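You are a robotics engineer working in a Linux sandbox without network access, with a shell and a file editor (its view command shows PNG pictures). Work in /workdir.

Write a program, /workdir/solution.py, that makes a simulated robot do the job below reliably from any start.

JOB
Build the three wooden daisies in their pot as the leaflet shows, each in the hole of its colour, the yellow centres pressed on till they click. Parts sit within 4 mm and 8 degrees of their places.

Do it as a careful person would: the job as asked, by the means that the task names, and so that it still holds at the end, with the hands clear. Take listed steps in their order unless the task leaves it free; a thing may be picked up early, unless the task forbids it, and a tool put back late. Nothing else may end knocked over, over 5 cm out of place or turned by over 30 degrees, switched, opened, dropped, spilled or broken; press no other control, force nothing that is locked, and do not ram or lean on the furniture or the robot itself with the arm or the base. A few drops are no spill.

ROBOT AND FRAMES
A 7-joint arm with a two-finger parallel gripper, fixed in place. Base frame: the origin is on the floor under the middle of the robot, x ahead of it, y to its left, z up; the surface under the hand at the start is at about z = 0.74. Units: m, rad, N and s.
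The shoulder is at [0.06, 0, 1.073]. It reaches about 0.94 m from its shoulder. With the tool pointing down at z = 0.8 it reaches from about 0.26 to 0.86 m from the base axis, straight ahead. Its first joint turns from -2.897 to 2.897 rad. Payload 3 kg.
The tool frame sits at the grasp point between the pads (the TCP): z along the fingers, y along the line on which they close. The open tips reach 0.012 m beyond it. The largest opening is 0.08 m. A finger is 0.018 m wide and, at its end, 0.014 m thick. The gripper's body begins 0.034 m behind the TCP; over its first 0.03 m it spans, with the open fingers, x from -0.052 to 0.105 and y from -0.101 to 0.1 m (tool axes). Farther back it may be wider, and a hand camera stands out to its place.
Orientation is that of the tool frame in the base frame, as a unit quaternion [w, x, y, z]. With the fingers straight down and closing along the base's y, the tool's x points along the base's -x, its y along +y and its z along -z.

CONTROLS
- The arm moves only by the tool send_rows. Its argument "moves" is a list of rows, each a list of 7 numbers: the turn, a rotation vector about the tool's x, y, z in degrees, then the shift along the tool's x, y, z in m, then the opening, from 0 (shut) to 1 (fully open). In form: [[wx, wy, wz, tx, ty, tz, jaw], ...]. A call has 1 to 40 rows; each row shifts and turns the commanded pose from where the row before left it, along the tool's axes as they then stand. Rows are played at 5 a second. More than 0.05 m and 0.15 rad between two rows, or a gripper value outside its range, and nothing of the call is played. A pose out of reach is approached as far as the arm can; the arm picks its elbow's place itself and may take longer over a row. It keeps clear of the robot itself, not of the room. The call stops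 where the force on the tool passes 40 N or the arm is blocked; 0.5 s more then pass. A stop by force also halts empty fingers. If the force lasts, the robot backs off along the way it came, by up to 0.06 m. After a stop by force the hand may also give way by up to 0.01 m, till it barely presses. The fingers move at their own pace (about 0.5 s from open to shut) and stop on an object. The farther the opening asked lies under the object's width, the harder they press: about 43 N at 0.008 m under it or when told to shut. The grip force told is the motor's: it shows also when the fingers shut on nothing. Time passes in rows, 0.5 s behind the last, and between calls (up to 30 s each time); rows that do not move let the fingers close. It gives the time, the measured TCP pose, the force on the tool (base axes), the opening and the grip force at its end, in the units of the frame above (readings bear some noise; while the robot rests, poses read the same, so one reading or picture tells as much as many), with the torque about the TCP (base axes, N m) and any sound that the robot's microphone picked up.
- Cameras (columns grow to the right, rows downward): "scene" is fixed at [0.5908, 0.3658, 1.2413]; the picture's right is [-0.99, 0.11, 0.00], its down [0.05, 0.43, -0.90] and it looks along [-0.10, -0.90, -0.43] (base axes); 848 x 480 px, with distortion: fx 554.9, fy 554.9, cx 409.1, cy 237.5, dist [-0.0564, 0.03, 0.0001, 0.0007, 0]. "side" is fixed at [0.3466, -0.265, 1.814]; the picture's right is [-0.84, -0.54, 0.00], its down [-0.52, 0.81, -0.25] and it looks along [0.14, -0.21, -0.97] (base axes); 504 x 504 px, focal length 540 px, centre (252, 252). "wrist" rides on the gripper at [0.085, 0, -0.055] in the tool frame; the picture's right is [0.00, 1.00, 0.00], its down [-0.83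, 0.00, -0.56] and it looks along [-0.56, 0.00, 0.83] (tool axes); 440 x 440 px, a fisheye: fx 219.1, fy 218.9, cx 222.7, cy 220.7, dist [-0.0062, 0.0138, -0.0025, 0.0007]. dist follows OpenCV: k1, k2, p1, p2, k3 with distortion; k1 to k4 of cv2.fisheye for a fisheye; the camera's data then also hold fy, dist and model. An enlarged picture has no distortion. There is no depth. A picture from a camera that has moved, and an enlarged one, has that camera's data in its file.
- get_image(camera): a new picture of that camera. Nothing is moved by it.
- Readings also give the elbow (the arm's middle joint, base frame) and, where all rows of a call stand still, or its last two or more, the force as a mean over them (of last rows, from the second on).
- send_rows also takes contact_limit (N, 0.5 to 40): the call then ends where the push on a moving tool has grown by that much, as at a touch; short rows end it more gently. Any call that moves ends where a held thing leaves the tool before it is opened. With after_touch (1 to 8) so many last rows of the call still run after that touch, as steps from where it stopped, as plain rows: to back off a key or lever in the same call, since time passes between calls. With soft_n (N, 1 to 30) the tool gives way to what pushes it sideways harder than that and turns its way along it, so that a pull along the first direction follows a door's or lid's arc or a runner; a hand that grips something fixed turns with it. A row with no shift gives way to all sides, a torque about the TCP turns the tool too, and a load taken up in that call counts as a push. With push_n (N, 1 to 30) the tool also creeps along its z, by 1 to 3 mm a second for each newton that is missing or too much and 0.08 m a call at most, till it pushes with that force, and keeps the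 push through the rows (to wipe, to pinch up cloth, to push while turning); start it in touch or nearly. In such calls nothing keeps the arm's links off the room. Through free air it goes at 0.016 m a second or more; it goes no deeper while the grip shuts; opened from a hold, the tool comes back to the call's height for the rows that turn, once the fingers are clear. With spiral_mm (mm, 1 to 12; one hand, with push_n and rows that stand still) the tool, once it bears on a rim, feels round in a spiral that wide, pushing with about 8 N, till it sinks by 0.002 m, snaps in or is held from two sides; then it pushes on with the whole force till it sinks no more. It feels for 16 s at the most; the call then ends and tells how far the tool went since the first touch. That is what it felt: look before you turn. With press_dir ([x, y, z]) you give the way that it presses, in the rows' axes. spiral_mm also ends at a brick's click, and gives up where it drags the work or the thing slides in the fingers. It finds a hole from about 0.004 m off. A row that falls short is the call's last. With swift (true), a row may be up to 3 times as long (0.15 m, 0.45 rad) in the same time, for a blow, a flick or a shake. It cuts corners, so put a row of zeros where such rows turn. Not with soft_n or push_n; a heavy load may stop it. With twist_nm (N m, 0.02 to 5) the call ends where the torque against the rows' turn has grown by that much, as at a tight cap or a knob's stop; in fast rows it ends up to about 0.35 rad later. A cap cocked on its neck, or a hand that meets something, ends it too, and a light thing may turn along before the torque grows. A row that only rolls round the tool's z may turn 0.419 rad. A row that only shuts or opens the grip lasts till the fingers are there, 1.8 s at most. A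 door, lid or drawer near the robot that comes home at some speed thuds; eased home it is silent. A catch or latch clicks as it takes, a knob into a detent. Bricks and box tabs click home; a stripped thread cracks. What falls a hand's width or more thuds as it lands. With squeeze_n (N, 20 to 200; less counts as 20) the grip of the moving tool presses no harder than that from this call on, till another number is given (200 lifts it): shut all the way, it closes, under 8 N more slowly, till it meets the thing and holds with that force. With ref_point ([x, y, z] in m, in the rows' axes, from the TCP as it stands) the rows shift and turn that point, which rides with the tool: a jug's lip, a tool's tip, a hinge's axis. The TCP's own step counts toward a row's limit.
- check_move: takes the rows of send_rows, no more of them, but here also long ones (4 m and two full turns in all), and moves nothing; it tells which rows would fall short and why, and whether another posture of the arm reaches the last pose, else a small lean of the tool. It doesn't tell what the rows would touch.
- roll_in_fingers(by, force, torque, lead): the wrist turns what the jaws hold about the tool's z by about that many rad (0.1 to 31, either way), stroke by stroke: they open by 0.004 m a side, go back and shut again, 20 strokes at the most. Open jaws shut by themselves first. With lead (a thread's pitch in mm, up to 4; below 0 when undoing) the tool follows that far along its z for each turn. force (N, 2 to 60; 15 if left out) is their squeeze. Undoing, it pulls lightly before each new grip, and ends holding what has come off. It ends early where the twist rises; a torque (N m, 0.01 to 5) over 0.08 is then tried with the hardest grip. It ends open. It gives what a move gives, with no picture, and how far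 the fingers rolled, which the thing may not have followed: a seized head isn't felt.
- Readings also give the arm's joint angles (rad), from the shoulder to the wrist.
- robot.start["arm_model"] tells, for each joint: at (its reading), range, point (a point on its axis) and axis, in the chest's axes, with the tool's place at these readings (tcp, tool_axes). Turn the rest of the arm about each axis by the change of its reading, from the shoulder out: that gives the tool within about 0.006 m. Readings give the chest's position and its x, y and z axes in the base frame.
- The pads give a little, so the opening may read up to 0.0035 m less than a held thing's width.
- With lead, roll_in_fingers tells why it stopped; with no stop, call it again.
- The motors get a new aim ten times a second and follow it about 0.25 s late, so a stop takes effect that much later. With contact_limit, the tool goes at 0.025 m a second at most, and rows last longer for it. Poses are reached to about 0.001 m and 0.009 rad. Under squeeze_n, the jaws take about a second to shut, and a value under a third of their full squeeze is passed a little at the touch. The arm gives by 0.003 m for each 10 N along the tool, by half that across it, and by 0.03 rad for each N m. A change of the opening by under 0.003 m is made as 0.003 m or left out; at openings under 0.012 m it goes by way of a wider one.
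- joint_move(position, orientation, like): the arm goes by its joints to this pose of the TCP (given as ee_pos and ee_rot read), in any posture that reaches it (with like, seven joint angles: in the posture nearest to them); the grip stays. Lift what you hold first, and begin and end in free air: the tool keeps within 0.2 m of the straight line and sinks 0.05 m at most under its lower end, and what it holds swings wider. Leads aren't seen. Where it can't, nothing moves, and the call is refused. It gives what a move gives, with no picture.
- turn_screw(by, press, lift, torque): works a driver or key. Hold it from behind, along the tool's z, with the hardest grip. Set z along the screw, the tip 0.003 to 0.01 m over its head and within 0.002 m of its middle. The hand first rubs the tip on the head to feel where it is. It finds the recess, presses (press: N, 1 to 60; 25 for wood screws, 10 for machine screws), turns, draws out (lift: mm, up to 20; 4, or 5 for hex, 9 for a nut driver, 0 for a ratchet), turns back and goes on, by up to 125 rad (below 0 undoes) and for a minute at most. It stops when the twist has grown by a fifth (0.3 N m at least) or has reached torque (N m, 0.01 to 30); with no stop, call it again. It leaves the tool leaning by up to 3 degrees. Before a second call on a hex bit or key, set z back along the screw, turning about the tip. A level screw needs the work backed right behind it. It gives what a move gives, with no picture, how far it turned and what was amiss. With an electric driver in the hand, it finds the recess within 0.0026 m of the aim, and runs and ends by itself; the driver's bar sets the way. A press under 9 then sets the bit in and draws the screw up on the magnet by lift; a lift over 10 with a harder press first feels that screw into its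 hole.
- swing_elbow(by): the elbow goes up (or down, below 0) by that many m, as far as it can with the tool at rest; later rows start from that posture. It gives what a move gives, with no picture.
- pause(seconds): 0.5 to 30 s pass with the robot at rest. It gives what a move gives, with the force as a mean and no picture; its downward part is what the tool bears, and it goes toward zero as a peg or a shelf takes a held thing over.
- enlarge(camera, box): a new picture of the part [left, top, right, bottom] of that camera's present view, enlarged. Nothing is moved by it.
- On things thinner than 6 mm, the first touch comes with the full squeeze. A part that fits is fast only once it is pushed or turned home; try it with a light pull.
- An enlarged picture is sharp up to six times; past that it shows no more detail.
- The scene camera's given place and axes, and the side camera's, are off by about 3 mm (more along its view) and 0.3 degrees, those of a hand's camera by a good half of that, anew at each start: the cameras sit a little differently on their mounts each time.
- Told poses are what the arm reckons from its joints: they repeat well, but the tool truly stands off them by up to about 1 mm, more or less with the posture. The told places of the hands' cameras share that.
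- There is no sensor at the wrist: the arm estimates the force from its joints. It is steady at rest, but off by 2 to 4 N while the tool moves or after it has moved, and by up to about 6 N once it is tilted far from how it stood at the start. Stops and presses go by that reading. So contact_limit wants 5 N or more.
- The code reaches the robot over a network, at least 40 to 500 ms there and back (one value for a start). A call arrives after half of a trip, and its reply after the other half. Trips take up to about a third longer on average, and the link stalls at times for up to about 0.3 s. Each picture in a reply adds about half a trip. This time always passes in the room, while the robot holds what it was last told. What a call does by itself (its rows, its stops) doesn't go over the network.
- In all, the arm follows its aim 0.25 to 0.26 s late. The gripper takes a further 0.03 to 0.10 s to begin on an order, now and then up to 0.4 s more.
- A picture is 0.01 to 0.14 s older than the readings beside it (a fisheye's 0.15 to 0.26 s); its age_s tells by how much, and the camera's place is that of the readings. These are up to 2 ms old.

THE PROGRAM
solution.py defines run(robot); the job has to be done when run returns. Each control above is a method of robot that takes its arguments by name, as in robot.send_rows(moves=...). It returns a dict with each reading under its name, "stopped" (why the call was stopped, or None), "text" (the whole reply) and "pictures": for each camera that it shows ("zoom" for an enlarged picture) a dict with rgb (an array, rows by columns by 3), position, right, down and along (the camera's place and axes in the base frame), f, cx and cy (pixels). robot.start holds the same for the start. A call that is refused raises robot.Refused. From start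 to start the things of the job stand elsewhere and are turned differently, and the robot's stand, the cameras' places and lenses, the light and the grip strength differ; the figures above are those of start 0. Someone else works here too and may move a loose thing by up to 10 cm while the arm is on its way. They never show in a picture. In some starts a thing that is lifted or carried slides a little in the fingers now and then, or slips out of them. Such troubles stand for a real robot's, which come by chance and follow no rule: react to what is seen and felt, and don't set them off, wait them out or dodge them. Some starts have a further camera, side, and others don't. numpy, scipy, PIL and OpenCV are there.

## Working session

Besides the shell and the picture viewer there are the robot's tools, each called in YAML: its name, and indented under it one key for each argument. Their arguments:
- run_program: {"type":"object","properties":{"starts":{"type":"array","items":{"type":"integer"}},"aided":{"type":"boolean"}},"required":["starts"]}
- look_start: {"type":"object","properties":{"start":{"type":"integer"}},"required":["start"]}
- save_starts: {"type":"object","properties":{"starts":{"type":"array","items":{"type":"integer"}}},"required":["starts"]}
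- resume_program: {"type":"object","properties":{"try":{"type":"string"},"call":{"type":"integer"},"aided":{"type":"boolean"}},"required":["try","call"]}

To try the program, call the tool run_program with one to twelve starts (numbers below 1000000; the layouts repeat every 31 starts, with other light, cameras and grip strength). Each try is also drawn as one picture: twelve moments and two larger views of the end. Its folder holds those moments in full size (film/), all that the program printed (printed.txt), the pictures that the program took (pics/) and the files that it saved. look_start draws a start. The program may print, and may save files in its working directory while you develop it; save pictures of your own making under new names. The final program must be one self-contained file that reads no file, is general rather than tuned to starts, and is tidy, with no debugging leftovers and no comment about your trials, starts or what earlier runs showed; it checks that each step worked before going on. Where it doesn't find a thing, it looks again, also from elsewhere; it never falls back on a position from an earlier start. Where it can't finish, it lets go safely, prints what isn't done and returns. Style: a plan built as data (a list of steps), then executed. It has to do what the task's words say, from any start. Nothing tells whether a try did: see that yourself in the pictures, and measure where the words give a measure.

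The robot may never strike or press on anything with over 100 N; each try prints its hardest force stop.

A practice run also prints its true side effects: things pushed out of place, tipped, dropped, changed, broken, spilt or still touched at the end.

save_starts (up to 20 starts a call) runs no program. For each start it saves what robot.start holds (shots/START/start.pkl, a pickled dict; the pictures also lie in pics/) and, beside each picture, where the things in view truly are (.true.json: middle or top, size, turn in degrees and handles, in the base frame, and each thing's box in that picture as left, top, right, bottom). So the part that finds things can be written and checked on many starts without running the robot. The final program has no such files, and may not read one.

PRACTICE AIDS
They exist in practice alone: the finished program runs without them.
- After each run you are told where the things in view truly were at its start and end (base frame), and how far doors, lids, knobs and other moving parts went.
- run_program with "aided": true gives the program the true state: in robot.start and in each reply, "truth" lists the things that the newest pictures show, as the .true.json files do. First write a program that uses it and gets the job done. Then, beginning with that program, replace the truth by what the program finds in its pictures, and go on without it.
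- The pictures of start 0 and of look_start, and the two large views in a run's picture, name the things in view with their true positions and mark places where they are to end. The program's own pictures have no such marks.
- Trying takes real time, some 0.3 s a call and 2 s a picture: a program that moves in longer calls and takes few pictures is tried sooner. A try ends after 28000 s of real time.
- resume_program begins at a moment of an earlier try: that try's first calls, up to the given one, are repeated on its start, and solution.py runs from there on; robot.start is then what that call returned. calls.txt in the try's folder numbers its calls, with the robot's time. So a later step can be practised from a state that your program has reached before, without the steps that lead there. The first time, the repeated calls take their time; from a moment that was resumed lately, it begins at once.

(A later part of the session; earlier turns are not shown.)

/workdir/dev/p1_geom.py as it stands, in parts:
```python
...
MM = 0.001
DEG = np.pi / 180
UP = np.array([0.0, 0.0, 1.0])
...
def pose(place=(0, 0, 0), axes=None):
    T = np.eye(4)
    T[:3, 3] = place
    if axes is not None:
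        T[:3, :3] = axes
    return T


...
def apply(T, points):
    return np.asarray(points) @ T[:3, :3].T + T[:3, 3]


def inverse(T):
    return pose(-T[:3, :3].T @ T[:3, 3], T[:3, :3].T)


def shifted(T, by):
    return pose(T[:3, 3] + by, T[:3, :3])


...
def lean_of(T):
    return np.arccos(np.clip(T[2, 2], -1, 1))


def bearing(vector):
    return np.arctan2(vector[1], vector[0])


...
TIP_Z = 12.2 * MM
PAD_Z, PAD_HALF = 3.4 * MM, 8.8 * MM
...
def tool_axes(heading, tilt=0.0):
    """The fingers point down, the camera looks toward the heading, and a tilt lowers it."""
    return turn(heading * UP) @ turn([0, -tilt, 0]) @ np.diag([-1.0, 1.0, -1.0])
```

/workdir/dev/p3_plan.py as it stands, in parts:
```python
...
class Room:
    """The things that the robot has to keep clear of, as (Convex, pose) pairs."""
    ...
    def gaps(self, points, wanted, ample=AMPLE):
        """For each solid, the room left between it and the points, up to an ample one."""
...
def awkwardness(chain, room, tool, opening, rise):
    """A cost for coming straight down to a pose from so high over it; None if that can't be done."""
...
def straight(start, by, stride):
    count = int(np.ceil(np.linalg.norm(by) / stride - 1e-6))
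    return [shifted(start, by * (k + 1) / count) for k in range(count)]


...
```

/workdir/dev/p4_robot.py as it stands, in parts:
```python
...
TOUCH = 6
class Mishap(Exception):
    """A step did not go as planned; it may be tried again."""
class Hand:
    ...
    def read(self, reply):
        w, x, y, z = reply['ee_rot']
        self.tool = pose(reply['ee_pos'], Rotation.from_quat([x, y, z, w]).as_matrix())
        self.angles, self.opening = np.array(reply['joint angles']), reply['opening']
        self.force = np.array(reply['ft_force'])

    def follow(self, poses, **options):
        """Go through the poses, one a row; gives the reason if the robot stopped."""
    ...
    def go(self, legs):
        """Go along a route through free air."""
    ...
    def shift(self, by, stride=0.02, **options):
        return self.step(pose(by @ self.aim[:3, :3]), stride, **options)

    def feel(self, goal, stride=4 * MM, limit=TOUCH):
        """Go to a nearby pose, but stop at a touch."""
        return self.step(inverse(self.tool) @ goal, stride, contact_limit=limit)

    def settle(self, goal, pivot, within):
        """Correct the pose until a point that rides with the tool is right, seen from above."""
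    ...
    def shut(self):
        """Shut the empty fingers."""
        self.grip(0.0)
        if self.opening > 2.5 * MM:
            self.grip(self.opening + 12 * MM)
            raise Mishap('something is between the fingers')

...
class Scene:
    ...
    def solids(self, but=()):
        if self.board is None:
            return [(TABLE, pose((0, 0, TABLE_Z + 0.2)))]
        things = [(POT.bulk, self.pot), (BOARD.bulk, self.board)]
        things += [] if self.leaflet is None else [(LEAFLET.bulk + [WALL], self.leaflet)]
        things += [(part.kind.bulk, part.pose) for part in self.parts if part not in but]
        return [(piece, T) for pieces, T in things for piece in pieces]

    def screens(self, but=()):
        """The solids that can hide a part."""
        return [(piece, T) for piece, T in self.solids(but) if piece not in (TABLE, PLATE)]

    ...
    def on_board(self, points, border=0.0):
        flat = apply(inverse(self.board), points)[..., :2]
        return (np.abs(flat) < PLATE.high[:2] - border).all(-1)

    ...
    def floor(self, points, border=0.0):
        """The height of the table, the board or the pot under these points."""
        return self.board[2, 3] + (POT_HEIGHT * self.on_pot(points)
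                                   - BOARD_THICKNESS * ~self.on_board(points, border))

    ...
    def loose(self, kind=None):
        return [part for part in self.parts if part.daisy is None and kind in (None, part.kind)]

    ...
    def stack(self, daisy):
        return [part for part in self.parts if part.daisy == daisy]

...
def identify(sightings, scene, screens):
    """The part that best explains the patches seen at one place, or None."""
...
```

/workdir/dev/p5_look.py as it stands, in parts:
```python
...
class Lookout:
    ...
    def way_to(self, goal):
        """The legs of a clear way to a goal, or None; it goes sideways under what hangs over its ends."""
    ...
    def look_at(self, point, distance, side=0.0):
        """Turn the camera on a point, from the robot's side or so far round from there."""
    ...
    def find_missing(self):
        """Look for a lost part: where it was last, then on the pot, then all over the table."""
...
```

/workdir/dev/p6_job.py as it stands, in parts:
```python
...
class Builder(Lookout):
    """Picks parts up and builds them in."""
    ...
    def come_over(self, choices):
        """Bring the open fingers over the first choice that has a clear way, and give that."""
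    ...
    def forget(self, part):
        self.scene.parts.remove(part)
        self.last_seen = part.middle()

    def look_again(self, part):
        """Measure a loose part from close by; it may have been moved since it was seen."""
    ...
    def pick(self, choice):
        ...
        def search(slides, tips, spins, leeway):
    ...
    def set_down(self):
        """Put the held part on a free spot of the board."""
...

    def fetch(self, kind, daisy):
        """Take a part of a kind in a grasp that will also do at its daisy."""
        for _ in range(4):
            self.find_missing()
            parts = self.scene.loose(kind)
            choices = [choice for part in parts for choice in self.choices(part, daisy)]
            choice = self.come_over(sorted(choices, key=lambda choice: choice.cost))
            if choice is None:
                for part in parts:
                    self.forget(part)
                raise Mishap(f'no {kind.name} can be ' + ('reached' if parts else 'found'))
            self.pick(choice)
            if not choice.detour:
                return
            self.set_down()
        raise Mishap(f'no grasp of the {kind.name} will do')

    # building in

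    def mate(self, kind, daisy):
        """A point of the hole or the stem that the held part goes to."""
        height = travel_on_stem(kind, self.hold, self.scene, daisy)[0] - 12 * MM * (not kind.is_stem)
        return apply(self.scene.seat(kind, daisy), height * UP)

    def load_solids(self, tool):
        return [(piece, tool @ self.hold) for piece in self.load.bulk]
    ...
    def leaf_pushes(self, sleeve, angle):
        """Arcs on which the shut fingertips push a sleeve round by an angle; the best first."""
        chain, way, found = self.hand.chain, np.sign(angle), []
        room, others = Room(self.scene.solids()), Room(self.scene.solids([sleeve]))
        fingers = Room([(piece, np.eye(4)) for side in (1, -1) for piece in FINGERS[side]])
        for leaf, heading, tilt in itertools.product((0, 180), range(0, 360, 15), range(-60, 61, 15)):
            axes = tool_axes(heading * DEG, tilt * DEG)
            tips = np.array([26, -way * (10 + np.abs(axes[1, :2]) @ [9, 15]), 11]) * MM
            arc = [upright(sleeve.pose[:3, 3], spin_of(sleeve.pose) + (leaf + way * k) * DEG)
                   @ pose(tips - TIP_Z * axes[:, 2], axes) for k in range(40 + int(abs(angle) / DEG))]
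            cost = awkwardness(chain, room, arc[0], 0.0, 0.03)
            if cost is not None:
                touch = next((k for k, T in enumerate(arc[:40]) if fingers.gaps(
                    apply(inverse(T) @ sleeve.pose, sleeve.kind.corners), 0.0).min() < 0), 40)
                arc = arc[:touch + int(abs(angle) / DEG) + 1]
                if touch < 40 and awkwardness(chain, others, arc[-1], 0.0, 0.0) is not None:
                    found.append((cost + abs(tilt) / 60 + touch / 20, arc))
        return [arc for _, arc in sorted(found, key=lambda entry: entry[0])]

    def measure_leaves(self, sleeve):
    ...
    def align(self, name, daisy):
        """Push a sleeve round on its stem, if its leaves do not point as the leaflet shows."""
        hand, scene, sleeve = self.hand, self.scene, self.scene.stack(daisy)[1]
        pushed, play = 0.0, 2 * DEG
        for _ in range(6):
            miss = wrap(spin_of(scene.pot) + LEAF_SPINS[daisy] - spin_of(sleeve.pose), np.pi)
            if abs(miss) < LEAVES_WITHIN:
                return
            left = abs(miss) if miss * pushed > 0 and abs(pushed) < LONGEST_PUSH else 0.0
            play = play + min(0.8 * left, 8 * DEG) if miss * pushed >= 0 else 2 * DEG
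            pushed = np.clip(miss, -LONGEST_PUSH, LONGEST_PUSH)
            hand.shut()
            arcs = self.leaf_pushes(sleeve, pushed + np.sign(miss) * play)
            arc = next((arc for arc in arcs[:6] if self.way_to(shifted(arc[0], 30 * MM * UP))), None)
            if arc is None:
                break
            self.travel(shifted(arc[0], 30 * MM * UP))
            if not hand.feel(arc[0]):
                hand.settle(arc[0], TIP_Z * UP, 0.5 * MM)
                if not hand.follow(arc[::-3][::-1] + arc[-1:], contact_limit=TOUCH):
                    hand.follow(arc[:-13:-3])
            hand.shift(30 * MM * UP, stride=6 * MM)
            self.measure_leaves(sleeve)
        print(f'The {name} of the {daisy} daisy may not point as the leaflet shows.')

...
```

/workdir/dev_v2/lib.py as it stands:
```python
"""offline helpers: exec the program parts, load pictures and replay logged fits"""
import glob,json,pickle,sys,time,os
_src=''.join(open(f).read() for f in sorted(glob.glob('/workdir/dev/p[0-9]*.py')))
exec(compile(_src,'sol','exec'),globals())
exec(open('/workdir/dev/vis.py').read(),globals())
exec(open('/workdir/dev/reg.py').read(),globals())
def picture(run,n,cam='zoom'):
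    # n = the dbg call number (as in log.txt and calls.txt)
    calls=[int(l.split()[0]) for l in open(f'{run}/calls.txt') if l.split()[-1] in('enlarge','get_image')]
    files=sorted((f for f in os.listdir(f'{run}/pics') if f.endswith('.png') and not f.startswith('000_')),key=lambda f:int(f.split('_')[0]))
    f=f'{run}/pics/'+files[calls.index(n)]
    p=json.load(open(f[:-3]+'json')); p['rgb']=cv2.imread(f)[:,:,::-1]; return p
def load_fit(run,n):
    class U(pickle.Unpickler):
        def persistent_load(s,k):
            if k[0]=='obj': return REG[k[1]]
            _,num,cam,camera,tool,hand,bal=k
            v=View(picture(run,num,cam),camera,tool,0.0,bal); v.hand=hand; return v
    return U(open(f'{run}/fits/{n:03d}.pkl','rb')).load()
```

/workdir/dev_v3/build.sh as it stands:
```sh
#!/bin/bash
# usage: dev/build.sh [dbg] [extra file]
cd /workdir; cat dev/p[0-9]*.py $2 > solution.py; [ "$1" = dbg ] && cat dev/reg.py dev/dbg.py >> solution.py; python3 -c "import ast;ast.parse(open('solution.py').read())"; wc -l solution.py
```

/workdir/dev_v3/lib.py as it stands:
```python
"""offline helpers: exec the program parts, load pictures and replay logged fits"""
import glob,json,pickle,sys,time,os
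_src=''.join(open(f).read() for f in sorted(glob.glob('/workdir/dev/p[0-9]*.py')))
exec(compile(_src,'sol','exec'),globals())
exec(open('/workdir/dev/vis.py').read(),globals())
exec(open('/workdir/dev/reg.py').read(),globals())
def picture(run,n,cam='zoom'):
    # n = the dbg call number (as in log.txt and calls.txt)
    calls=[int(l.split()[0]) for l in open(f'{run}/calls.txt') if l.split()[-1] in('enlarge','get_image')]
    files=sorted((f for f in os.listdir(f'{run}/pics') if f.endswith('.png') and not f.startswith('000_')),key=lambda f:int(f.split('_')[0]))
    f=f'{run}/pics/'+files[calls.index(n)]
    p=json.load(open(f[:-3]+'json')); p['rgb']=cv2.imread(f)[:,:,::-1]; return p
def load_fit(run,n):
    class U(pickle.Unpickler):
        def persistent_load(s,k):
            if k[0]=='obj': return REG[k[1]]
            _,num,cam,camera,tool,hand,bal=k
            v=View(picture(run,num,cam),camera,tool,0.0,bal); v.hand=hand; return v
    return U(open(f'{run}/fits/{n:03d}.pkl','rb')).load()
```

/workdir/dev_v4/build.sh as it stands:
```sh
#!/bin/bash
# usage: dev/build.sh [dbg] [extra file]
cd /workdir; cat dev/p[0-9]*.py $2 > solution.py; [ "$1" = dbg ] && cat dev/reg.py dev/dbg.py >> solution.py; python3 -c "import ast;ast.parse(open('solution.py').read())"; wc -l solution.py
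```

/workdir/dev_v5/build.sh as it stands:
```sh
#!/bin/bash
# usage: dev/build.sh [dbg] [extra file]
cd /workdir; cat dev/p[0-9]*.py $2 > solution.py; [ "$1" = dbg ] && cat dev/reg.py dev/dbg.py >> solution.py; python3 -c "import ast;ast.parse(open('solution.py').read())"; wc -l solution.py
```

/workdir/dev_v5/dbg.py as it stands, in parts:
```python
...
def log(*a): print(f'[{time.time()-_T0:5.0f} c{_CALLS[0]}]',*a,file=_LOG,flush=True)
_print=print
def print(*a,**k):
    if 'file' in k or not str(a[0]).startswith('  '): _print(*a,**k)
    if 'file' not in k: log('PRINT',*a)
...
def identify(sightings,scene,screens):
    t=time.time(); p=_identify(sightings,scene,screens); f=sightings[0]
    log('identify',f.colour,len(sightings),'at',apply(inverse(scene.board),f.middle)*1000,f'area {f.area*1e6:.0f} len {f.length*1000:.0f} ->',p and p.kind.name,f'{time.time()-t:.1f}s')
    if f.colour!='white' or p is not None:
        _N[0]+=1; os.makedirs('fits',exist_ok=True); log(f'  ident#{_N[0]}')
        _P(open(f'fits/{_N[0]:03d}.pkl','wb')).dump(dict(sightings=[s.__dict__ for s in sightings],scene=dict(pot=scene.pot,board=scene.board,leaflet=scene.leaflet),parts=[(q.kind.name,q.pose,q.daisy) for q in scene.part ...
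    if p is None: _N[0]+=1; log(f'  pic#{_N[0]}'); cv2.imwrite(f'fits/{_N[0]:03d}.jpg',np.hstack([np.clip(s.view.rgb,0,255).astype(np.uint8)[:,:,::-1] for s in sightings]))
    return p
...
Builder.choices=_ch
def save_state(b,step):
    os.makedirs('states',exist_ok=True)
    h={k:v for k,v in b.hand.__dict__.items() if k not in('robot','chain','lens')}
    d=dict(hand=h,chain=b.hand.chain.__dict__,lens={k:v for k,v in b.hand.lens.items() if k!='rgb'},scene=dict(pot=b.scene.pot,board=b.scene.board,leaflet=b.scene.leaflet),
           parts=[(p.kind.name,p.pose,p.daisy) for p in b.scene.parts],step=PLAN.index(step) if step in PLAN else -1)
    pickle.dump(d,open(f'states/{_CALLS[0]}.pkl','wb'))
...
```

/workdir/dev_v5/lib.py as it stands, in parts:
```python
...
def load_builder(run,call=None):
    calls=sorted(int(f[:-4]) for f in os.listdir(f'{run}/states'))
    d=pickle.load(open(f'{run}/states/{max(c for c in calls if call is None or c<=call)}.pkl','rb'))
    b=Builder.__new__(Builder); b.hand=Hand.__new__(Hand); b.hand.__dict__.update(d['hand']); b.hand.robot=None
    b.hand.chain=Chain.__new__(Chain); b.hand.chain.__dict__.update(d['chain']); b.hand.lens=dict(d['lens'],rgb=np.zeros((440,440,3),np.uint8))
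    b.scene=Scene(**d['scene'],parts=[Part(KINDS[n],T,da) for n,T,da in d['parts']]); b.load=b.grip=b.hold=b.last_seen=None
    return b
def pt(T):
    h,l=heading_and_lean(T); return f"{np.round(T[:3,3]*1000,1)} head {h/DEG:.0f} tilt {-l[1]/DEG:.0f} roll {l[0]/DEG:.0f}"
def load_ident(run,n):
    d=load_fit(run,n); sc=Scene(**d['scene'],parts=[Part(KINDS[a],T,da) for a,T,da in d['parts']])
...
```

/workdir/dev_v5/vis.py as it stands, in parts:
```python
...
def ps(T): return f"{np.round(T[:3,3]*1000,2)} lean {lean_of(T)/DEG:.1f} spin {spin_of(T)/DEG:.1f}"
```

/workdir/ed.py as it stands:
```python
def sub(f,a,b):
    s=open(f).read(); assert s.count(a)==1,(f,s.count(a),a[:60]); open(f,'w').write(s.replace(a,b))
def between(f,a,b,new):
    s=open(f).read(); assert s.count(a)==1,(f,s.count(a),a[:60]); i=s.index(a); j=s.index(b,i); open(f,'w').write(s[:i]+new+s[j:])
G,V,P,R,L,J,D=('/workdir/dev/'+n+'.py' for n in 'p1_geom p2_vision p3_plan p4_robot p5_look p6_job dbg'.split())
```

run_program:
  starts: [62,63,64,65,66,67,68,69]
  aided: true

```text
start 62: the program ran to its end; ended at 664 s after 468 calls; force stops 0; side effects: none; picture: runs/024_start62/film.png
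truly, at the start (base frame, m): short stem middle [0.65, -0.481, 0.804], turned -135.0 degrees; leaf sleeve middle [0.623, -0.452, 0.762], turned 70.0 degrees; large blue bloom middle [0.602, -0.562, 0.756], turned -153.0 degrees; medium stem middle [0.7, -0.431, 0.818], turned -135.0 degrees; leaf sleeve middle [0.56, -0.44, 0.762], turned 81.0 degrees; large pink bloom middle [0.224, -0.735, 0.756], turned -83.0 degrees; small white bloom middle [0.35, -0.619, 0.759], turned -135.0 degrees; long stem middle [0.749, -0.382, 0.833], turned -135.0 degrees; leaf sleeve middle [0.807, -0.347, 0.762], turned -148.0 degrees; large white bloom middle [0.324, -0.828, 0.756], turned -177.0 degrees; small pink bloom middle [0.29, -0.679, 0.759], turned -135.0 degrees; daisy centre middle [0.502, -0.332, 0.756], turned -135.0 degrees; daisy centre middle [0.551, -0.283, 0.756], turned -135.0 degrees; daisy centre middle [0.463, -0.153, 0.747], turned -117.0 degrees; daisy pot middle [0.46, -0.502, 0.777], turned -135.0 degrees
truly, at the end (base frame, m): short stem middle [0.42, -0.513, 0.832], turned 120.0 degrees; leaf sleeve middle [0.488, -0.531, 0.818], turned 165.0 degrees; large blue bloom middle [0.42, -0.513, 0.867], turned -135.0 degrees; medium stem middle [0.47, -0.463, 0.846], turned -151.0 degrees; leaf sleeve middle [0.42, -0.513, 0.818], turned -135.0 degrees; large pink bloom middle [0.47, -0.464, 0.887], turned -63.0 degrees; small white bloom middle [0.47, -0.463, 0.898], turned 179.0 degrees; long stem middle [0.488, -0.53, 0.861], turned -151.0 degrees; leaf sleeve middle [0.47, -0.464, 0.818], turned -75.0 degrees; large white bloom middle [0.487, -0.53, 0.917], turned 81.0 degrees; small pink bloom middle [0.488, -0.531, 0.928], turned -135.0 degrees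; daisy centre middle [0.42, -0.513, 0.882], turned -12.0 degrees; daisy centre middle [0.47, -0.463, 0.91], turned -163.0 degrees; daisy centre middle [0.488, -0.531, 0.94], turned -135.0 degrees; daisy pot middle [0.459, -0.502, 0.777], turned -135.0 degrees; daisy work board middle [0.474, -0.516, 0.756], turned -135.0 degrees
The three daisies are built.

start 63: the program ran to its end; ended at 620 s after 490 calls; force stops 0; side effects: none; picture: runs/024_start63/film.png
truly, at the start (base frame, m): short stem middle [0.8, 0.22, 0.804], turned -90.0 degrees; leaf sleeve middle [0.799, 0.064, 0.762], turned -68.0 degrees; large blue bloom middle [0.82, -0.136, 0.756], turned -32.0 degrees; medium stem middle [0.8, 0.29, 0.818], turned -90.0 degrees; leaf sleeve middle [0.759, 0.287, 0.762], turned -100.0 degrees; large pink bloom middle [0.7, -0.297, 0.756], turned 173.0 degrees; small white bloom middle [0.685, -0.09, 0.759], turned -90.0 degrees; long stem middle [0.8, 0.36, 0.833], turned -90.0 degrees; leaf sleeve middle [0.691, 0.325, 0.762], turned -105.0 degrees; large white bloom middle [0.818, -0.292, 0.756], turned 85.0 degrees; small pink bloom middle [0.685, -0.175, 0.759], turned -90.0 degrees; daisy centre middle [0.59, 0.22, 0.756], turned -90.0 degrees; daisy centre middle [0.599, 0.309, 0.756], turned -153.0 degrees; daisy centre middle [0.488, 0.351, 0.749], turned -92.0 degrees; daisy pot middle [0.68, 0.07, 0.777], turned -90.0 degrees; daisy work board middle [0.7, 0.07, 0.756], turned -90.0 degrees
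truly, at the end (base frame, m): short stem middle [0.66, 0.035, 0.832], turned -75.0 degrees; leaf sleeve middle [0.66, 0.105, 0.818], turned -30.0 degrees; large blue bloom middle [0.66, 0.034, 0.867], turned -19.0 degrees; medium stem middle [0.66, 0.105, 0.846], turned -165.0 degrees; leaf sleeve middle [0.72, 0.07, 0.818], turned -150.0 degrees; large pink bloom middle [0.66, 0.105, 0.887], turned 162.0 degrees; small white bloom middle [0.66, 0.105, 0.898], turned -45.0 degrees; long stem middle [0.72, 0.07, 0.861], turned -75.0 degrees; leaf sleeve middle [0.66, 0.034, 0.818], turned -90.0 degrees; large white bloom middle [0.721, 0.071, 0.917], turned -18.0 degrees; small pink bloom middle [0.72, 0.07, 0.928], turned -46.0 degrees; daisy centre middle [0.66, 0.105, 0.91], turned -136.0 degrees; daisy centre middle [0.66, 0.035, 0.882], turned -50.0 degrees; daisy centre middle [0.721, 0.071, 0.94], turned 162.0 degrees; daisy pot middle [0.68, 0.07, 0.777], turned -90.0 degrees; daisy work board middle [0.7, 0.07, 0.756], turned -90.0 degrees
mount the large pink bloom of the pink daisy: lifting the large pink bloom: stopped in row 6: the held thing left the tool; the commanded pose is now the measured one
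The three daisies are built.

start 64: the program ran to its end; ended at 876 s after 520 calls; force stops 0; side effects: none; picture: runs/024_start64/film.png
truly, at the start (base frame, m): short stem middle [0.75, 0.07, 0.804], turned -90.0 degrees; leaf sleeve middle [0.745, -0.043, 0.762], turned 61.0 degrees; large blue bloom middle [0.762, -0.206, 0.756], turned 158.0 degrees; medium stem middle [0.75, 0.14, 0.818], turned -90.0 degrees; leaf sleeve middle [0.64, 0.14, 0.762], turned 0.0 degrees; large pink bloom middle [0.616, -0.394, 0.756], turned -93.0 degrees; small white bloom middle [0.635, -0.24, 0.759], turned -90.0 degrees; long stem middle [0.75, 0.21, 0.833], turned -90.0 degrees; leaf sleeve middle [0.808, 0.181, 0.762], turned 109.0 degrees; large white bloom middle [0.699, -0.402, 0.756], turned 27.0 degrees; small pink bloom middle [0.635, -0.325, 0.759], turned -90.0 degrees; daisy centre middle [0.538, -0.224, 0.756], turned -47.0 degrees; daisy centre middle [0.441, 0.206, 0.748], turned 73.0 degrees; daisy centre middle [0.338, 0.105, 0.747], turned -17.0 degrees
truly, at the end (base frame, m): short stem middle [0.61, -0.115, 0.832], turned -135.0 degrees; leaf sleeve middle [0.67, -0.08, 0.818], turned 30.0 degrees; large blue bloom middle [0.61, -0.116, 0.867], turned 162.0 degrees; medium stem middle [0.61, -0.045, 0.846], turned -15.0 degrees; leaf sleeve middle [0.61, -0.046, 0.818], turned -34.0 degrees; large pink bloom middle [0.61, -0.046, 0.887], turned -91.0 degrees; small white bloom middle [0.61, -0.046, 0.898], turned -136.0 degrees; long stem middle [0.671, -0.08, 0.861], turned -109.0 degrees; leaf sleeve middle [0.609, -0.115, 0.818], turned 90.0 degrees; large white bloom middle [0.671, -0.08, 0.917], turned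 52.0 degrees; small pink bloom middle [0.671, -0.079, 0.928], turned -92.0 degrees; daisy centre middle [0.61, -0.115, 0.882], turned 119.0 degrees; daisy centre middle [0.671, -0.08, 0.94], turned -2.0 degrees; daisy centre middle [0.61, -0.045, 0.91], turned -1.0 degrees; daisy pot middle [0.63, -0.08, 0.777], turned -90.0 degrees; daisy work board middle [0.65, -0.08, 0.756], turned -90.0 degrees
mount the pink stem of the pink daisy: the arm stopped on its way: stopped in row 7: the held thing left the tool; the commanded pose is now the measured one
mount the large pink bloom of the pink daisy: the fingers did not close on the large pink bloom
The three daisies are built.

start 65: the program ran to its end; ended at 844 s after 557 calls; force stops 0; side effects: none; picture: runs/024_start65/film.png
truly, at the start (base frame, m): short stem middle [0.75, 0.27, 0.804], turned -90.0 degrees; leaf sleeve middle [0.705, 0.273, 0.762], turned -57.0 degrees; large blue bloom middle [0.767, 0.106, 0.756], turned -146.0 degrees; medium stem middle [0.75, 0.34, 0.818], turned -90.0 degrees; leaf sleeve middle [0.625, 0.324, 0.762], turned -101.0 degrees; large pink bloom middle [0.69, -0.186, 0.756], turned -83.0 degrees; small white bloom middle [0.635, -0.04, 0.759], turned -90.0 degrees; long stem middle [0.75, 0.41, 0.833], turned -90.0 degrees; leaf sleeve middle [0.64, 0.459, 0.762], turned 16.0 degrees; large white bloom middle [0.682, -0.299, 0.752], turned -4.0 degrees; small pink bloom middle [0.635, -0.125, 0.759], turned -90.0 degrees; daisy centre middle [0.509, 0.083, 0.756], turned -128.0 degrees; daisy centre middle [0.53, 0.355, 0.756], turned 31.0 degrees; daisy centre middle [0.372, 0.303, 0.747], turned -115.0 degrees; daisy pot middle [0.63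, 0.12, 0.777], turned -90.0 degrees; daisy work board middle [0.65, 0.12, 0.756], turned -90.0 degrees
truly, at the end (base frame, m): short stem middle [0.61, 0.085, 0.832], turned -165.0 degrees; leaf sleeve middle [0.67, 0.12, 0.818], turned 31.0 degrees; large blue bloom middle [0.61, 0.086, 0.867], turned 90.0 degrees; medium stem middle [0.61, 0.155, 0.846], turned -150.0 degrees; leaf sleeve middle [0.61, 0.154, 0.818], turned -29.0 degrees; large pink bloom middle [0.61, 0.155, 0.887], turned 18.0 degrees; small white bloom middle [0.61, 0.155, 0.898], turned -89.0 degrees; long stem middle [0.67, 0.12, 0.861], turned -180.0 degrees; leaf sleeve middle [0.611, 0.085, 0.818], turned 90.0 degrees; large white bloom middle [0.67, 0.12, 0.917], turned -17.0 degrees; small pink bloom middle [0.67, 0.121, 0.928], turned -45.0 degrees; daisy centre middle [0.61, 0.155, 0.91], turned -51.0 degrees; daisy centre middle [0.61, 0.085, 0.882], turned 138.0 degrees; daisy centre middle [0.67, 0.12, 0.94], turned -137.0 degrees; daisy pot middle [0.63, 0.12, 0.777], turned -90.0 degrees; daisy work board middle [0.65, 0.12, 0.756], turned -90.0 degrees
mount the large white bloom of the white daisy: the large white bloom lies otherwise than it seemed
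mount the large white bloom of the white daisy: the arm stopped on its way: stopped in row 12: the held thing left the tool; the commanded pose is now the measured one
mount the large white bloom of the white daisy: the large white bloom is not where it was
mount the small white bloom of the pink daisy: the small white bloom is not where it was
mount the yellow centre of the pink daisy: the yellow centre lies otherwise than it seemed
The three daisies are built.

start 66: the program ran to its end; ended at 805 s after 509 calls; force stops 0; side effects: none; picture: runs/024_start66/film.png
truly, at the start (base frame, m): short stem middle [0.75, 0.22, 0.804], turned -90.0 degrees; leaf sleeve middle [0.789, 0.095, 0.762], turned 12.0 degrees; large blue bloom middle [0.76, 0.014, 0.756], turned -37.0 degrees; medium stem middle [0.75, 0.29, 0.818], turned -90.0 degrees; leaf sleeve middle [0.694, 0.243, 0.762], turned -82.0 degrees; large pink bloom middle [0.656, -0.301, 0.756], turned -119.0 degrees; small white bloom middle [0.635, -0.09, 0.759], turned -90.0 degrees; long stem middle [0.75, 0.36, 0.833], turned -90.0 degrees; leaf sleeve middle [0.799, 0.353, 0.762], turned -24.0 degrees; large white bloom middle [0.754, -0.177, 0.756], turned 138.0 degrees; small pink bloom middle [0.635, -0.175, 0.759], turned -90.0 degrees; daisy centre middle [0.54, 0.22, 0.756], turned -90.0 degrees; daisy centre middle [0.497, 0.306, 0.756], turned -154.0 degrees; daisy centre middle [0.561, 0.435, 0.756], turned -84.0 degrees; daisy pot middle [0.63, 0.07, 0.777], turned -90.0 degrees
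truly, at the end (base frame, m): short stem middle [0.61, 0.035, 0.832], turned -105.0 degrees; leaf sleeve middle [0.67, 0.071, 0.818], turned 28.0 degrees; large blue bloom middle [0.61, 0.035, 0.867], turned 18.0 degrees; medium stem middle [0.61, 0.105, 0.846], turned -90.0 degrees; leaf sleeve middle [0.61, 0.036, 0.818], turned -90.0 degrees; large pink bloom middle [0.61, 0.106, 0.887], turned -54.0 degrees; small white bloom middle [0.61, 0.105, 0.898], turned -45.0 degrees; long stem middle [0.67, 0.071, 0.861], turned -75.0 degrees; leaf sleeve middle [0.61, 0.105, 0.818], turned -30.0 degrees; large white bloom middle [0.671, 0.071, 0.917], turned -162.0 degrees; small pink bloom middle [0.67, 0.071, 0.928], turned -45.0 degrees; daisy centre middle [0.61, 0.105, 0.91], turned -135.0 degrees; daisy centre middle [0.61, 0.035, 0.882], turned -50.0 degrees; daisy centre middle [0.671, 0.071, 0.94], turned -134.0 degrees; daisy pot middle [0.63, 0.07, 0.777], turned -90.0 degrees; daisy work board middle [0.65, 0.07, 0.756], turned -90.0 degrees
The three daisies are built.

start 67: the program ran to its end; ended at 562 s after 488 calls; force stops 0; side effects: none; picture: runs/024_start67/film.png
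truly, at the start (base frame, m): short stem middle [0.8, 0.27, 0.804], turned -90.0 degrees; leaf sleeve middle [0.74, 0.247, 0.762], turned -5.0 degrees; large blue bloom middle [0.805, -0.052, 0.756], turned -136.0 degrees; medium stem middle [0.8, 0.34, 0.818], turned -90.0 degrees; leaf sleeve middle [0.69, 0.34, 0.762], turned 0.0 degrees; large pink bloom middle [0.82, -0.134, 0.756], turned 17.0 degrees; small white bloom middle [0.685, -0.04, 0.759], turned -90.0 degrees; long stem middle [0.8, 0.41, 0.833], turned -90.0 degrees; leaf sleeve middle [0.731, 0.456, 0.762], turned -147.0 degrees; large white bloom middle [0.682, -0.24, 0.756], turned 81.0 degrees; small pink bloom middle [0.685, -0.125, 0.759], turned -90.0 degrees; daisy centre middle [0.573, -0.038, 0.756], turned 129.0 degrees; daisy centre middle [0.557, 0.361, 0.756], turned -90.0 degrees; daisy centre middle [0.462, 0.371, 0.747], turned 90.0 degrees; daisy pot middle [0.68, 0.12, 0.777], turned -90.0 degrees; daisy work board middle [0.7, 0.12, 0.756], turned -90.0 degrees
truly, at the end (base frame, m): short stem middle [0.66, 0.085, 0.832], turned -91.0 degrees; leaf sleeve middle [0.72, 0.12, 0.818], turned 30.0 degrees; large blue bloom middle [0.66, 0.085, 0.867], turned 162.0 degrees; medium stem middle [0.66, 0.155, 0.846], turned -90.0 degrees; leaf sleeve middle [0.66, 0.085, 0.818], turned 89.0 degrees; large pink bloom middle [0.66, 0.156, 0.887], turned 90.0 degrees; small white bloom middle [0.66, 0.155, 0.898], turned -45.0 degrees; long stem middle [0.72, 0.12, 0.861], turned 135.0 degrees; leaf sleeve middle [0.66, 0.155, 0.818], turned 148.0 degrees; large white bloom middle [0.72, 0.12, 0.917], turned 90.0 degrees; small pink bloom middle [0.72, 0.12, 0.928], turned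 -45.0 degrees; daisy centre middle [0.72, 0.12, 0.94], turned 143.0 degrees; daisy centre middle [0.66, 0.085, 0.882], turned 14.0 degrees; daisy centre middle [0.66, 0.155, 0.91], turned 41.0 degrees; daisy pot middle [0.68, 0.12, 0.777], turned -90.0 degrees; daisy work board middle [0.7, 0.12, 0.756], turned -90.0 degrees
mount the yellow centre of the pink daisy: the yellow centre lies otherwise than it seemed
The three daisies are built.

start 68: the program ran to its end; ended at 657 s after 493 calls; force stops 0; side effects: none; picture: runs/024_start68/film.png
truly, at the start (base frame, m): short stem middle [0.75, 0.12, 0.804], turned -90.0 degrees; leaf sleeve middle [0.787, 0.109, 0.762], turned -80.0 degrees; large blue bloom middle [0.765, 0.004, 0.756], turned 80.0 degrees; medium stem middle [0.75, 0.19, 0.818], turned -90.0 degrees; leaf sleeve middle [0.64, 0.19, 0.762], turned 0.0 degrees; large pink bloom middle [0.669, -0.364, 0.756], turned 17.0 degrees; small white bloom middle [0.635, -0.19, 0.759], turned -90.0 degrees; long stem middle [0.75, 0.26, 0.833], turned -90.0 degrees; leaf sleeve middle [0.698, 0.261, 0.762], turned 118.0 degrees; large white bloom middle [0.827, -0.309, 0.753], turned -54.0 degrees; small pink bloom middle [0.635, -0.275, 0.759], turned -90.0 degrees; daisy centre middle [0.54, 0.12, 0.756], turned -90.0 degrees; daisy centre middle [0.406, 0.182, 0.747], turned -68.0 degrees; daisy centre middle [0.495, 0.257, 0.756], turned 104.0 degrees; daisy pot middle [0.63, -0.03, 0.777], turned -90.0 degrees; daisy work board middle [0.65, -0.03, 0.756], turned -90.0 degrees
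truly, at the end (base frame, m): short stem middle [0.61, -0.065, 0.832], turned -180.0 degrees; leaf sleeve middle [0.67, -0.03, 0.818], turned -150.0 degrees; large blue bloom middle [0.61, -0.065, 0.867], turned -18.0 degrees; medium stem middle [0.61, 0.005, 0.846], turned -134.0 degrees; leaf sleeve middle [0.61, -0.065, 0.818], turned 90.0 degrees; large pink bloom middle [0.61, 0.005, 0.887], turned 18.0 degrees; small white bloom middle [0.61, 0.005, 0.898], turned -45.0 degrees; long stem middle [0.67, -0.03, 0.861], turned -165.0 degrees; leaf sleeve middle [0.61, 0.005, 0.818], turned -30.0 degrees; large white bloom middle [0.671, -0.03, 0.917], turned -162.0 degrees; small pink bloom middle [0.67, -0.03, 0.928], turned -90.0 degrees; daisy centre middle [0.61, 0.005, 0.91], turned -117.0 degrees; daisy centre middle [0.67, -0.03, 0.94], turned -38.0 degrees; daisy centre middle [0.61, -0.065, 0.882], turned -153.0 degrees; daisy pot middle [0.63, -0.03, 0.777], turned -90.0 degrees; daisy work board middle [0.65, -0.03, 0.756], turned -90.0 degrees
The three daisies are built.

start 69: the program ran to its end; ended at 610 s after 484 calls; force stops 0; side effects: none; picture: runs/024_start69/film.png
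truly, at the start (base frame, m): short stem middle [0.8, 0.07, 0.804], turned -90.0 degrees; leaf sleeve middle [0.751, 0.085, 0.762], turned 31.0 degrees; large blue bloom middle [0.823, -0.022, 0.756], turned 48.0 degrees; medium stem middle [0.8, 0.14, 0.818], turned -90.0 degrees; leaf sleeve middle [0.847, -0.105, 0.762], turned -76.0 degrees; large pink bloom middle [0.752, -0.486, 0.756], turned -103.0 degrees; small white bloom middle [0.685, -0.24, 0.759], turned -90.0 degrees; long stem middle [0.8, 0.21, 0.833], turned -90.0 degrees; leaf sleeve middle [0.857, 0.259, 0.762], turned -134.0 degrees; large white bloom middle [0.861, -0.353, 0.756], turned -99.0 degrees; small pink bloom middle [0.685, -0.325, 0.759], turned -90.0 degrees; daisy centre middle [0.59, 0.07, 0.756], turned -90.0 degrees; daisy centre middle [0.51, 0.197, 0.747], turned -132.0 degrees; daisy centre middle [0.59, 0.21, 0.756], turned -90.0 degrees; daisy pot middle [0.68, -0.08, 0.777], turned -90.0 degrees
truly, at the end (base frame, m): short stem middle [0.66, -0.115, 0.832], turned -105.0 degrees; leaf sleeve middle [0.66, -0.115, 0.818], turned 90.0 degrees; large blue bloom middle [0.66, -0.115, 0.867], turned 90.0 degrees; medium stem middle [0.66, -0.045, 0.846], turned 177.0 degrees; leaf sleeve middle [0.66, -0.045, 0.818], turned 151.0 degrees; large pink bloom middle [0.661, -0.045, 0.887], turned -162.0 degrees; small white bloom middle [0.66, -0.045, 0.898], turned -135.0 degrees; long stem middle [0.72, -0.079, 0.861], turned -105.0 degrees; leaf sleeve middle [0.72, -0.079, 0.818], turned 30.0 degrees; large white bloom middle [0.72, -0.079, 0.917], turned -54.0 degrees; small pink bloom middle [0.72, -0.079, 0.928], turned -90.0 degrees; daisy centre middle [0.66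, -0.045, 0.91], turned -117.0 degrees; daisy centre middle [0.72, -0.079, 0.94], turned -78.0 degrees; daisy centre middle [0.66, -0.115, 0.882], turned 33.0 degrees; daisy pot middle [0.68, -0.08, 0.777], turned -90.0 degrees; daisy work board middle [0.7, -0.08, 0.756], turned -90.0 degrees
mount the leaf sleeve of the pink daisy: things have moved near the leaf sleeve
mount the large blue bloom of the blue daisy: things have moved near the large blue bloom
The three daisies are built.
```

```bash
cd /workdir && for s in 64 65 67; do echo == $s; grep -n -B7 "PRINT mount" runs/024_start$s/log.txt | grep "fit#\|PRINT mount\|squeeze\|left" | sed 's/ q \[[^]]*\]//; s/  */ /g; s/; the commanded.*//' | cut -c1-190; done
```

```text
== 64
100-[ 152 c83] rows 1 {'squeeze_n': 36} -> [750.1 139.2 852.5] F [-0.2, -1.2, 2.2] open 0.007 29.7 
102-[ 155 c85] fit#45 measure_hold pink stem held n=1 score 0.68 [ -0.57 0.46 100.67] moved [-0.18 -0.15 0.49] [-0.19 0.03 0.01] err [ 0.41 0.11 -1. ] (true yaw -90.0 tilt 0)
105-[ 157 c86] rows 10 {} -> [610.3 20.4 891.2] F [-0.4, -0.3, 2.8] open 0.0 23.7 stopped in row 7: the held thing left the tool
106:[ 157 c86] PRINT mount the pink stem of the pink daisy: the arm stopped on its way: stopped in row 7: the held thing left the tool
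337-[ 544 c301] fit#89 refit large pink bloom n=1 score 0.67 [ 615.9 -394. 748.2] lean 0.2 spin 14.9 moved [ 0.48 1.07 -0.25] [-0.03 -0.24 -0.06] err [-0.12 -0.02 -0.79] (true yaw -93.0 tilt
338-[ 544 c301] fit#90 refit large pink bloom n=1 score 0.66 [ 615.8 -394.1 748.3] lean 0.0 spin 15.0 moved [ 0. 0.06 -0.11] [-0. -0. 0.06] err [-0.18 -0.08 -0.72] (true yaw -93.0 tilt 0)
341-[ 551 c308] rows 1 {'squeeze_n': 36} -> [ 615.5 -394.7 762.7] F [-0.3, 0.0, 3.4] open 0.0 23.8 
342:[ 551 c308] PRINT mount the large pink bloom of the pink daisy: the fingers did not close on the large pink bloom
== 65
318-[ 558 c305] rows 1 {'squeeze_n': 36} -> [609.9 154.2 937.4] F [0.5, 0.0, -2.8] open 0.0598 0.0 
321-[ 561 c307] fit#91 refit large white bloom n=1 score 0.78 [ 682.7 -299.4 740.8] lean 10.5 spin -77.2 moved [-0.12 -2.41 -5.51] [ -5.42 -14.93 -0.8 ] err [ 0.7 0.27 -0.3 ] (true yaw -5.0 
322:[ 562 c308] PRINT mount the large white bloom of the white daisy: the large white bloom lies otherwise than it seemed
331-[ 574 c317] rows 1 {'squeeze_n': 36} -> [ 681.7 -302.8 760.2] F [1.3, -0.4, 0.5] open 0.0507 32.3 
333-[ 579 c319] fit#93 measure_hold large white bloom held n=1 score 0.60 [-1.29 -0.01 19.93] moved [-0.26 -0.02 0.02] [-0.16 -0.25 0.19] err [ 0.9 -0.26 -0.45] (true yaw -5.0 tilt 10)
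336-[ 589 c320] rows 17 {} -> [704.1 3.7 923.7] F [0.1, -1.1, 0.1] open 0.0 22.1 stopped in row 12: the held thing left the tool
337:[ 589 c320] PRINT mount the large white bloom of the white daisy: the arm stopped on its way: stopped in row 12: the held thing left the tool
373-[ 652 c353] rows 1 {'squeeze_n': 36} -> [ 529.6 -230.1 800.1] F [-2.2, 2.0, 1.9] open 0.0626 0.0 
375-[ 654 c355] fit#99 refit large white bloom n=1 score 0.09 [ 523.4 -220.8 748.7] lean 1.2 spin -179.8 moved [-1.7 2.54 -0.01] [0.61 1.01 0.18] err [-14.74 20.24 -0.32] (true yaw -36.0 til
376-[ 654 c355] fit#100 refit large white bloom n=1 score 0.10 [ 523.1 -220.7 748.6] lean 0.0 spin 179.9 moved [-0.24 0.11 -0.08] [-0. -0. -0.31] err [-14.86 20.27 -0.39] (true yaw -36.0 til
377:[ 654 c355] PRINT mount the large white bloom of the white daisy: the large white bloom is not where it was
416-[ 723 c388] rows 1 {'squeeze_n': 36} -> [670.5 118.9 966.6] F [0.5, -0.5, -0.3] open 0.0435 0.1 
419-[ 726 c390] fit#110 refit small white bloom n=1 score 0.13 [634.5 -41.9 753.5] lean 2.2 spin 4.8 moved [-0.6 -0.45 -1.3 ] [ 1.46 -1.66 4.83] err [ 4.34 -8.02 -1.49] (true yaw -129.0 tilt
420-[ 726 c390] fit#111 refit small white bloom n=1 score 0.14 [634.2 -42.7 754.6] lean 0.0 spin 5.7 moved [ 0.09 0.09 -0.06] [-0. 0. 0.9] err [ 4.17 -8.75 -0.37] (true yaw -129.0 tilt 0)
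421:[ 726 c390] PRINT mount the small white bloom of the pink daisy: the small white bloom is not where it was
521-[ 914 c482] rows 1 {'squeeze_n': 36} -> [609.5 82.2 924.5] F [-1.2, 0.9, -0.6] open 0.0279 0.0 
524-[ 918 c484] fit#133 refit yellow centre n=1 score 0.60 [371.2 303.2 740. ] lean 5.2 spin 11.2 moved [-1.4 0.72 -1.07] [ 0.05 -5.6 -1.78] err [-0.14 0.31 0.44] (true yaw -115.0 tilt 0)
525-[ 918 c484] fit#134 refit yellow centre n=1 score 0.62 [371.9 303.3 739.8] lean 0.0 spin 9.4 moved [0.57 0.13 0.11] [-0. -0. -1.79] err [-0.07 0.32 0.3 ] (true yaw -115.0 tilt 0)
526:[ 919 c485] PRINT mount the yellow centre of the pink daisy: the yellow centre lies otherwise than it seemed
== 67
420-[ 659 c413] rows 1 {'squeeze_n': 36} -> [661.1 85.1 926.1] F [0.4, -0.7, -0.5] open 0.0281 0.0 
423-[ 662 c415] fit#112 refit yellow centre n=1 score 0.59 [461.8 370.7 740.7] lean 5.5 spin -13.2 moved [ 0.9 -0.92 -1.24] [-0.84 -6.91 -1.34] err [ 0.53 -0.33 1.21] (true yaw 90.0 tilt 0)
424-[ 662 c415] fit#113 refit yellow centre n=1 score 0.60 [462. 370.8 740.3] lean 0.0 spin -13.7 moved [ 0.46 0. -0.09] [-0. -0. -0.51] err [-0.02 -0.23 0.79] (true yaw 90.0 tilt 0)
425:[ 663 c416] PRINT mount the yellow centre of the pink daisy: the yellow centre lies otherwise than it seemed
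```

```bash
cd /workdir && python3 - <<'E'
from ed import *
between(J,"    def fetch(self, kind, daisy):","    # building in",'''    def shoves(self, part):
        """Level strokes on which the shut fingertips push a part into the open; the best first."""
        scene, chain, found = self.scene, self.hand.chain, []
        room, others, things = Room(scene.solids()), Room(scene.solids([part])), Room(scene.screens([part]))
        middle, skin = part.middle(), apply(part.pose, part.kind.skin)
        least = np.minimum(things.gaps(skin, 0.0), 0) - 1.5 * MM

        def openness(slide):
            place = np.array([*(middle + slide)[:2], scene.board[2, 3] + 40 * MM])
            return (things.gaps(place[None], 0.0, 0.1).min() - 0.1 * ~scene.on_board(place, 20 * MM)
                    - 0.2 * np.linalg.norm(place - chain.shoulder))

        for way in map(level, np.arange(0, 360, 20) * DEG):
            slides = list(itertools.takewhile(lambda slide: (things.gaps(skin + slide, 0.0) > least).all(),
                                              np.outer(np.arange(0.01, 0.085, 0.01), way)))
            if len(slides) < 3:
                continue
            slide = max(slides[2:], key=openness)
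            ahead, aside = (skin - middle) @ way, (skin - middle) @ np.cross(UP, way)
            behind = middle + (ahead[np.abs(aside) < 18 * MM].min() - 21 * MM) * way
            for heading, tilt, lift in itertools.product(range(0, 360, 30), range(-60, 61, 15), (3, 9)):
                axes = tool_axes(bearing(way) + heading * DEG, tilt * DEG)
                height = scene.floor(middle) + lift * MM + PAD_HALF * abs(axes[2, 0])
                T = pose((*behind[:2], height) - TIP_Z * axes[:, 2], axes)
                if abs(axes[:, 2] @ way) > 0.3 or scene.floor(middle) + lift * MM > skin[:, 2].max() - 3 * MM:
                    continue
                cost, stroke = awkwardness(chain, room, T, 0.0, 0.035), straight(T, slide + 6 * MM * way, 5 * MM)
                if cost is not None and all(awkwardness(chain, others, W, 0.0, 0.035) is not None
                                            for W in stroke[::-3]):
                    found.append((cost + abs(tilt) / 60 + lift / 6 - 100 * openness(slide), [T] + stroke))
        return [stroke for _, stroke in sorted(found, key=lambda entry: entry[0])]

    def stroke(self, strokes):
        """Push along the first of these lists of poses that the shut fingertips can get to, if any."""
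        hand = self.hand
        hand.shut()
        for poses in strokes[:8]:
            legs = self.way_to(shifted(poses[0], 30 * MM * UP))
            if legs:
                hand.go(legs)
                if not hand.feel(poses[0]):
                    hand.settle(poses[0], TIP_Z * UP, 0.5 * MM)
                    if not hand.follow(poses[1:], contact_limit=TOUCH):
                        hand.follow(poses[:-5:-1])
                hand.shift(30 * MM * UP, stride=6 * MM)
                return True
        return False

    def fetch(self, kind, daisy):
        """Take a part of a kind in a grasp that will also do at its daisy."""
        for _ in range(4):
            self.find_missing()
            parts = self.scene.loose(kind)
            if not parts:
                raise Mishap(f'no {kind.name} can be found')
            choices = [choice for part in parts for choice in self.choices(part, daisy)]
            choice = self.come_over(sorted(choices, key=lambda choice: choice.cost))
            if choice is None:
                shoved = next((part for part in parts if self.shove(part)), None)
                if shoved is None:
                    for part in parts:
                        self.forget(part)
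                    raise Mishap(f'no {kind.name} can be reached')
                continue
            self.pick(choice)
            if not choice.detour:
                return
            self.set_down()
        raise Mishap(f'no grasp of the {kind.name} will do')

''')
sub(J,"""                shoved = next((part for part in parts if self.shove(part)), None)
                if shoved is None:
                    for part in parts:
                        self.forget(part)
                    raise Mishap(f'no {kind.name} can be reached')
                continue
            self.pick(choice)
            if not choice.detour:
                return
            self.set_down()
""","""                self.free(parts)
                continue
            self.pick(choice)
            if not choice.detour:
                return
            self.set_down()
""")
sub(J,"""    def fetch(self, kind, daisy):
""","""    def free(self, parts):
        \"\"\"Push one of these parts, none of which can be grasped, to where there is more room.\"\"\"
        for part in parts:
            self.look_at(part.middle(), 0.2)
            self.look_again(part)
            if self.stroke(self.shoves(part)):
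                self.forget(part)
                return
        for part in parts:
            self.forget(part)
        raise Mishap(f'no {parts[0].kind.name} can be reached')

    def fetch(self, kind, daisy):
""")
sub(J,"""                    found.append((cost + abs(tilt) / 60 + touch / 20, arc))
""","""                    found.append((cost + abs(tilt) / 60 + touch / 20, arc[:1] + arc[::-3][::-1] + arc[-1:]))
""")
between(J,"""            hand.shut()
            arcs = self.leaf_pushes(""","            self.measure_leaves(sleeve)\n        print","""            if not self.stroke(self.leaf_pushes(sleeve, pushed + np.sign(miss) * play)):
                break
""")
sub(J,"        hand, scene, sleeve = self.hand, self.scene, self.scene.stack(daisy)[1]\n","        scene, sleeve = self.scene, self.scene.stack(daisy)[1]\n")
sub(D,"    if f.colour!='white' or p is not None:\n","    if 1:\n")
sub(D,"def save_state(","""_shoves=Builder.shoves
def _sh(self,part):
    t=time.time(); c=_shoves(self,part); log(' shoves',part.kind.name,ps(part.pose),len(c),c and (pt(c[0][0]),(c[0][-1]-c[0][0])[:3,3]*1000),f'{time.time()-t:.1f}s'); _print('shove',part.kind.name,len(c)); return c
Builder.shoves=_sh
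def save_state(""")
E
grep -l "can be reached" runs/01[6-9]*/printed.txt runs/02[01]*/printed.txt
cat > t_sh.py <<'E'
exec(open('dev/lib.py').read())
import re
for run in sys.argv[1:]:
    L=open(run+'/log.txt').read().split('\n')
    k=[i for i,l in enumerate(L) if 'can be reached' in l]
    if len(k)<3: continue
    name=re.search('no (.*) can be reached',L[k[2]]).group(1)
    j=max(i for i in range(k[2]) if 'identify' in L[i] and L[i].split('-> ')[1].startswith(name)); n=int(L[j+1].split('#')[1])
    b=load_builder(run,int(re.search(r'c(\d+)\]',L[j]).group(1))); s,sc,truth=load_ident(run,n); part=identify(s,sc,sc.screens())
    if part is None: print(run,name,'none'); continue
    sc.parts.append(part); b.scene=sc
    t=time.time(); sh=b.shoves(part); inb=lambda p:np.round(apply(inverse(sc.board),p)/MM)
    print(run,name,inb(part.middle()),'lean',round(lean_of(part.pose)/DEG),'choices',len(b.choices(part,None)),'shoves',len(sh),f'{time.time()-t:.1f}s')
    for x in sh[:2]: print('   ',pt(x[0]),inb(x[0][:3,3]),'->',inb(x[-1][:3,3]),b.way_to(shifted(x[0],0.03*UP)) is not None)
E
python3 t_sh.py $(grep -l "can be reached" runs/01[6-9]*/printed.txt runs/02[01]*/printed.txt | xargs -n1 dirname) 2>&1 | tail -40
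```

```text
runs/017_start0/printed.txt
runs/017_start9/printed.txt
runs/018_start12/printed.txt
runs/018_start3/printed.txt
runs/018_start5/printed.txt
runs/019_start12/printed.txt
runs/019_start14/printed.txt
runs/019_start3/printed.txt
runs/020_start8/printed.txt
runs/020_start9/printed.txt
runs/021_start15/printed.txt
runs/021_start17/printed.txt
runs/021_start31/printed.txt
Traceback (most recent call last):
  File "/workdir/t_sh.py", line 8, in <module>
    j=max(i for i in range(k[2]) if 'identify' in L[i] and L[i].split('-> ')[1].startswith(name)); n=int(L[j+1].split('#')[1])
                                                                                                         ~~~~~~~~~~~~~~~~~^^^
IndexError: list index out of range
```

```bash
cd /workdir && python3 t_sh.py $(grep -l "can be reached" runs/01[8-9]*/printed.txt runs/02[01]*/printed.txt | xargs -n1 dirname) 2>&1 | tail -40
```

```text
Traceback (most recent call last):
  File "/workdir/t_sh.py", line 8, in <module>
    j=max(i for i in range(k[2]) if 'identify' in L[i] and L[i].split('-> ')[1].startswith(name)); n=int(L[j+1].split('#')[1])
                                                                                                         ~~~~~~~~~~~~~~~~~^^^
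IndexError: list index out of range
```

```bash
cd /workdir && python3 t_sh.py $(grep -l "can be reached" runs/019*/printed.txt runs/02[01]*/printed.txt | xargs -n1 dirname) 2>&1 | tail -40
```

```text
runs/019_start12 white stem [-63.  80.   4.] lean 92 choices 0 shoves 3 3.1s
    [799.3 -17.4 765.7] head 10 tilt -15 roll 0 [ 36. 101.  17.] -> [-48.  86.  17.] True
    [799.2 -19.1 765.7] head -20 tilt -15 roll -0 [ 38. 101.  17.] -> [-47.  86.  17.] True
runs/019_start14 blue stem [-73.  91.   4.] lean 92 choices 24 shoves 60 5.6s
    [770.9 116.6 763.9] head 20 tilt -0 roll 0 [-46. 122.  15.] -> [-95.  64.  15.] True
    [773.9 117.7 765.8] head 20 tilt -15 roll -0 [-48. 125.  17.] -> [-96.  67.  17.] True
runs/019_start3 pink stem [-159.   72.   65.] lean 0 choices 178 shoves 0 11.0s
runs/020_start9 leaf sleeve [142.  24.  10.] lean 89 choices 0 shoves 69 7.3s
    [ 691.6 -252.5  765.3] head -60 tilt -15 roll -0 [174.  43.  17.] -> [134.  20.  17.] True
    [ 691.6 -252.5  765.3] head 120 tilt 15 roll -0 [174.  43.  17.] -> [134.  20.  17.] True
runs/021_start15 large white bloom [51. 58.  7.] lean 180 choices 0 shoves 0 5.3s
runs/021_start17 small white bloom [-89.  60.   4.] lean 0 choices 2 shoves 34 5.4s
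    [679.9 188.4 766.6] head 80 tilt -30 roll 0 [-120.   31.   18.] -> [-71.  89.  18.] True
    [673.9 176.7 766.6] head 70 tilt -30 roll -0 [-108.   25.   18.] -> [-86.  87.  18.] True
```

```bash
cd /workdir && sed -i "s/^DROP=.*/DROP={'stem':0.25,'sleeve':0.45,'bloom':0.55,'centre':0.5}; MISSPIN=0.1; SALT=5; UPTO=99/" dev/sab.py && dev/build.sh dbg dev/sab.py
```

```text
2292 solution.py
```

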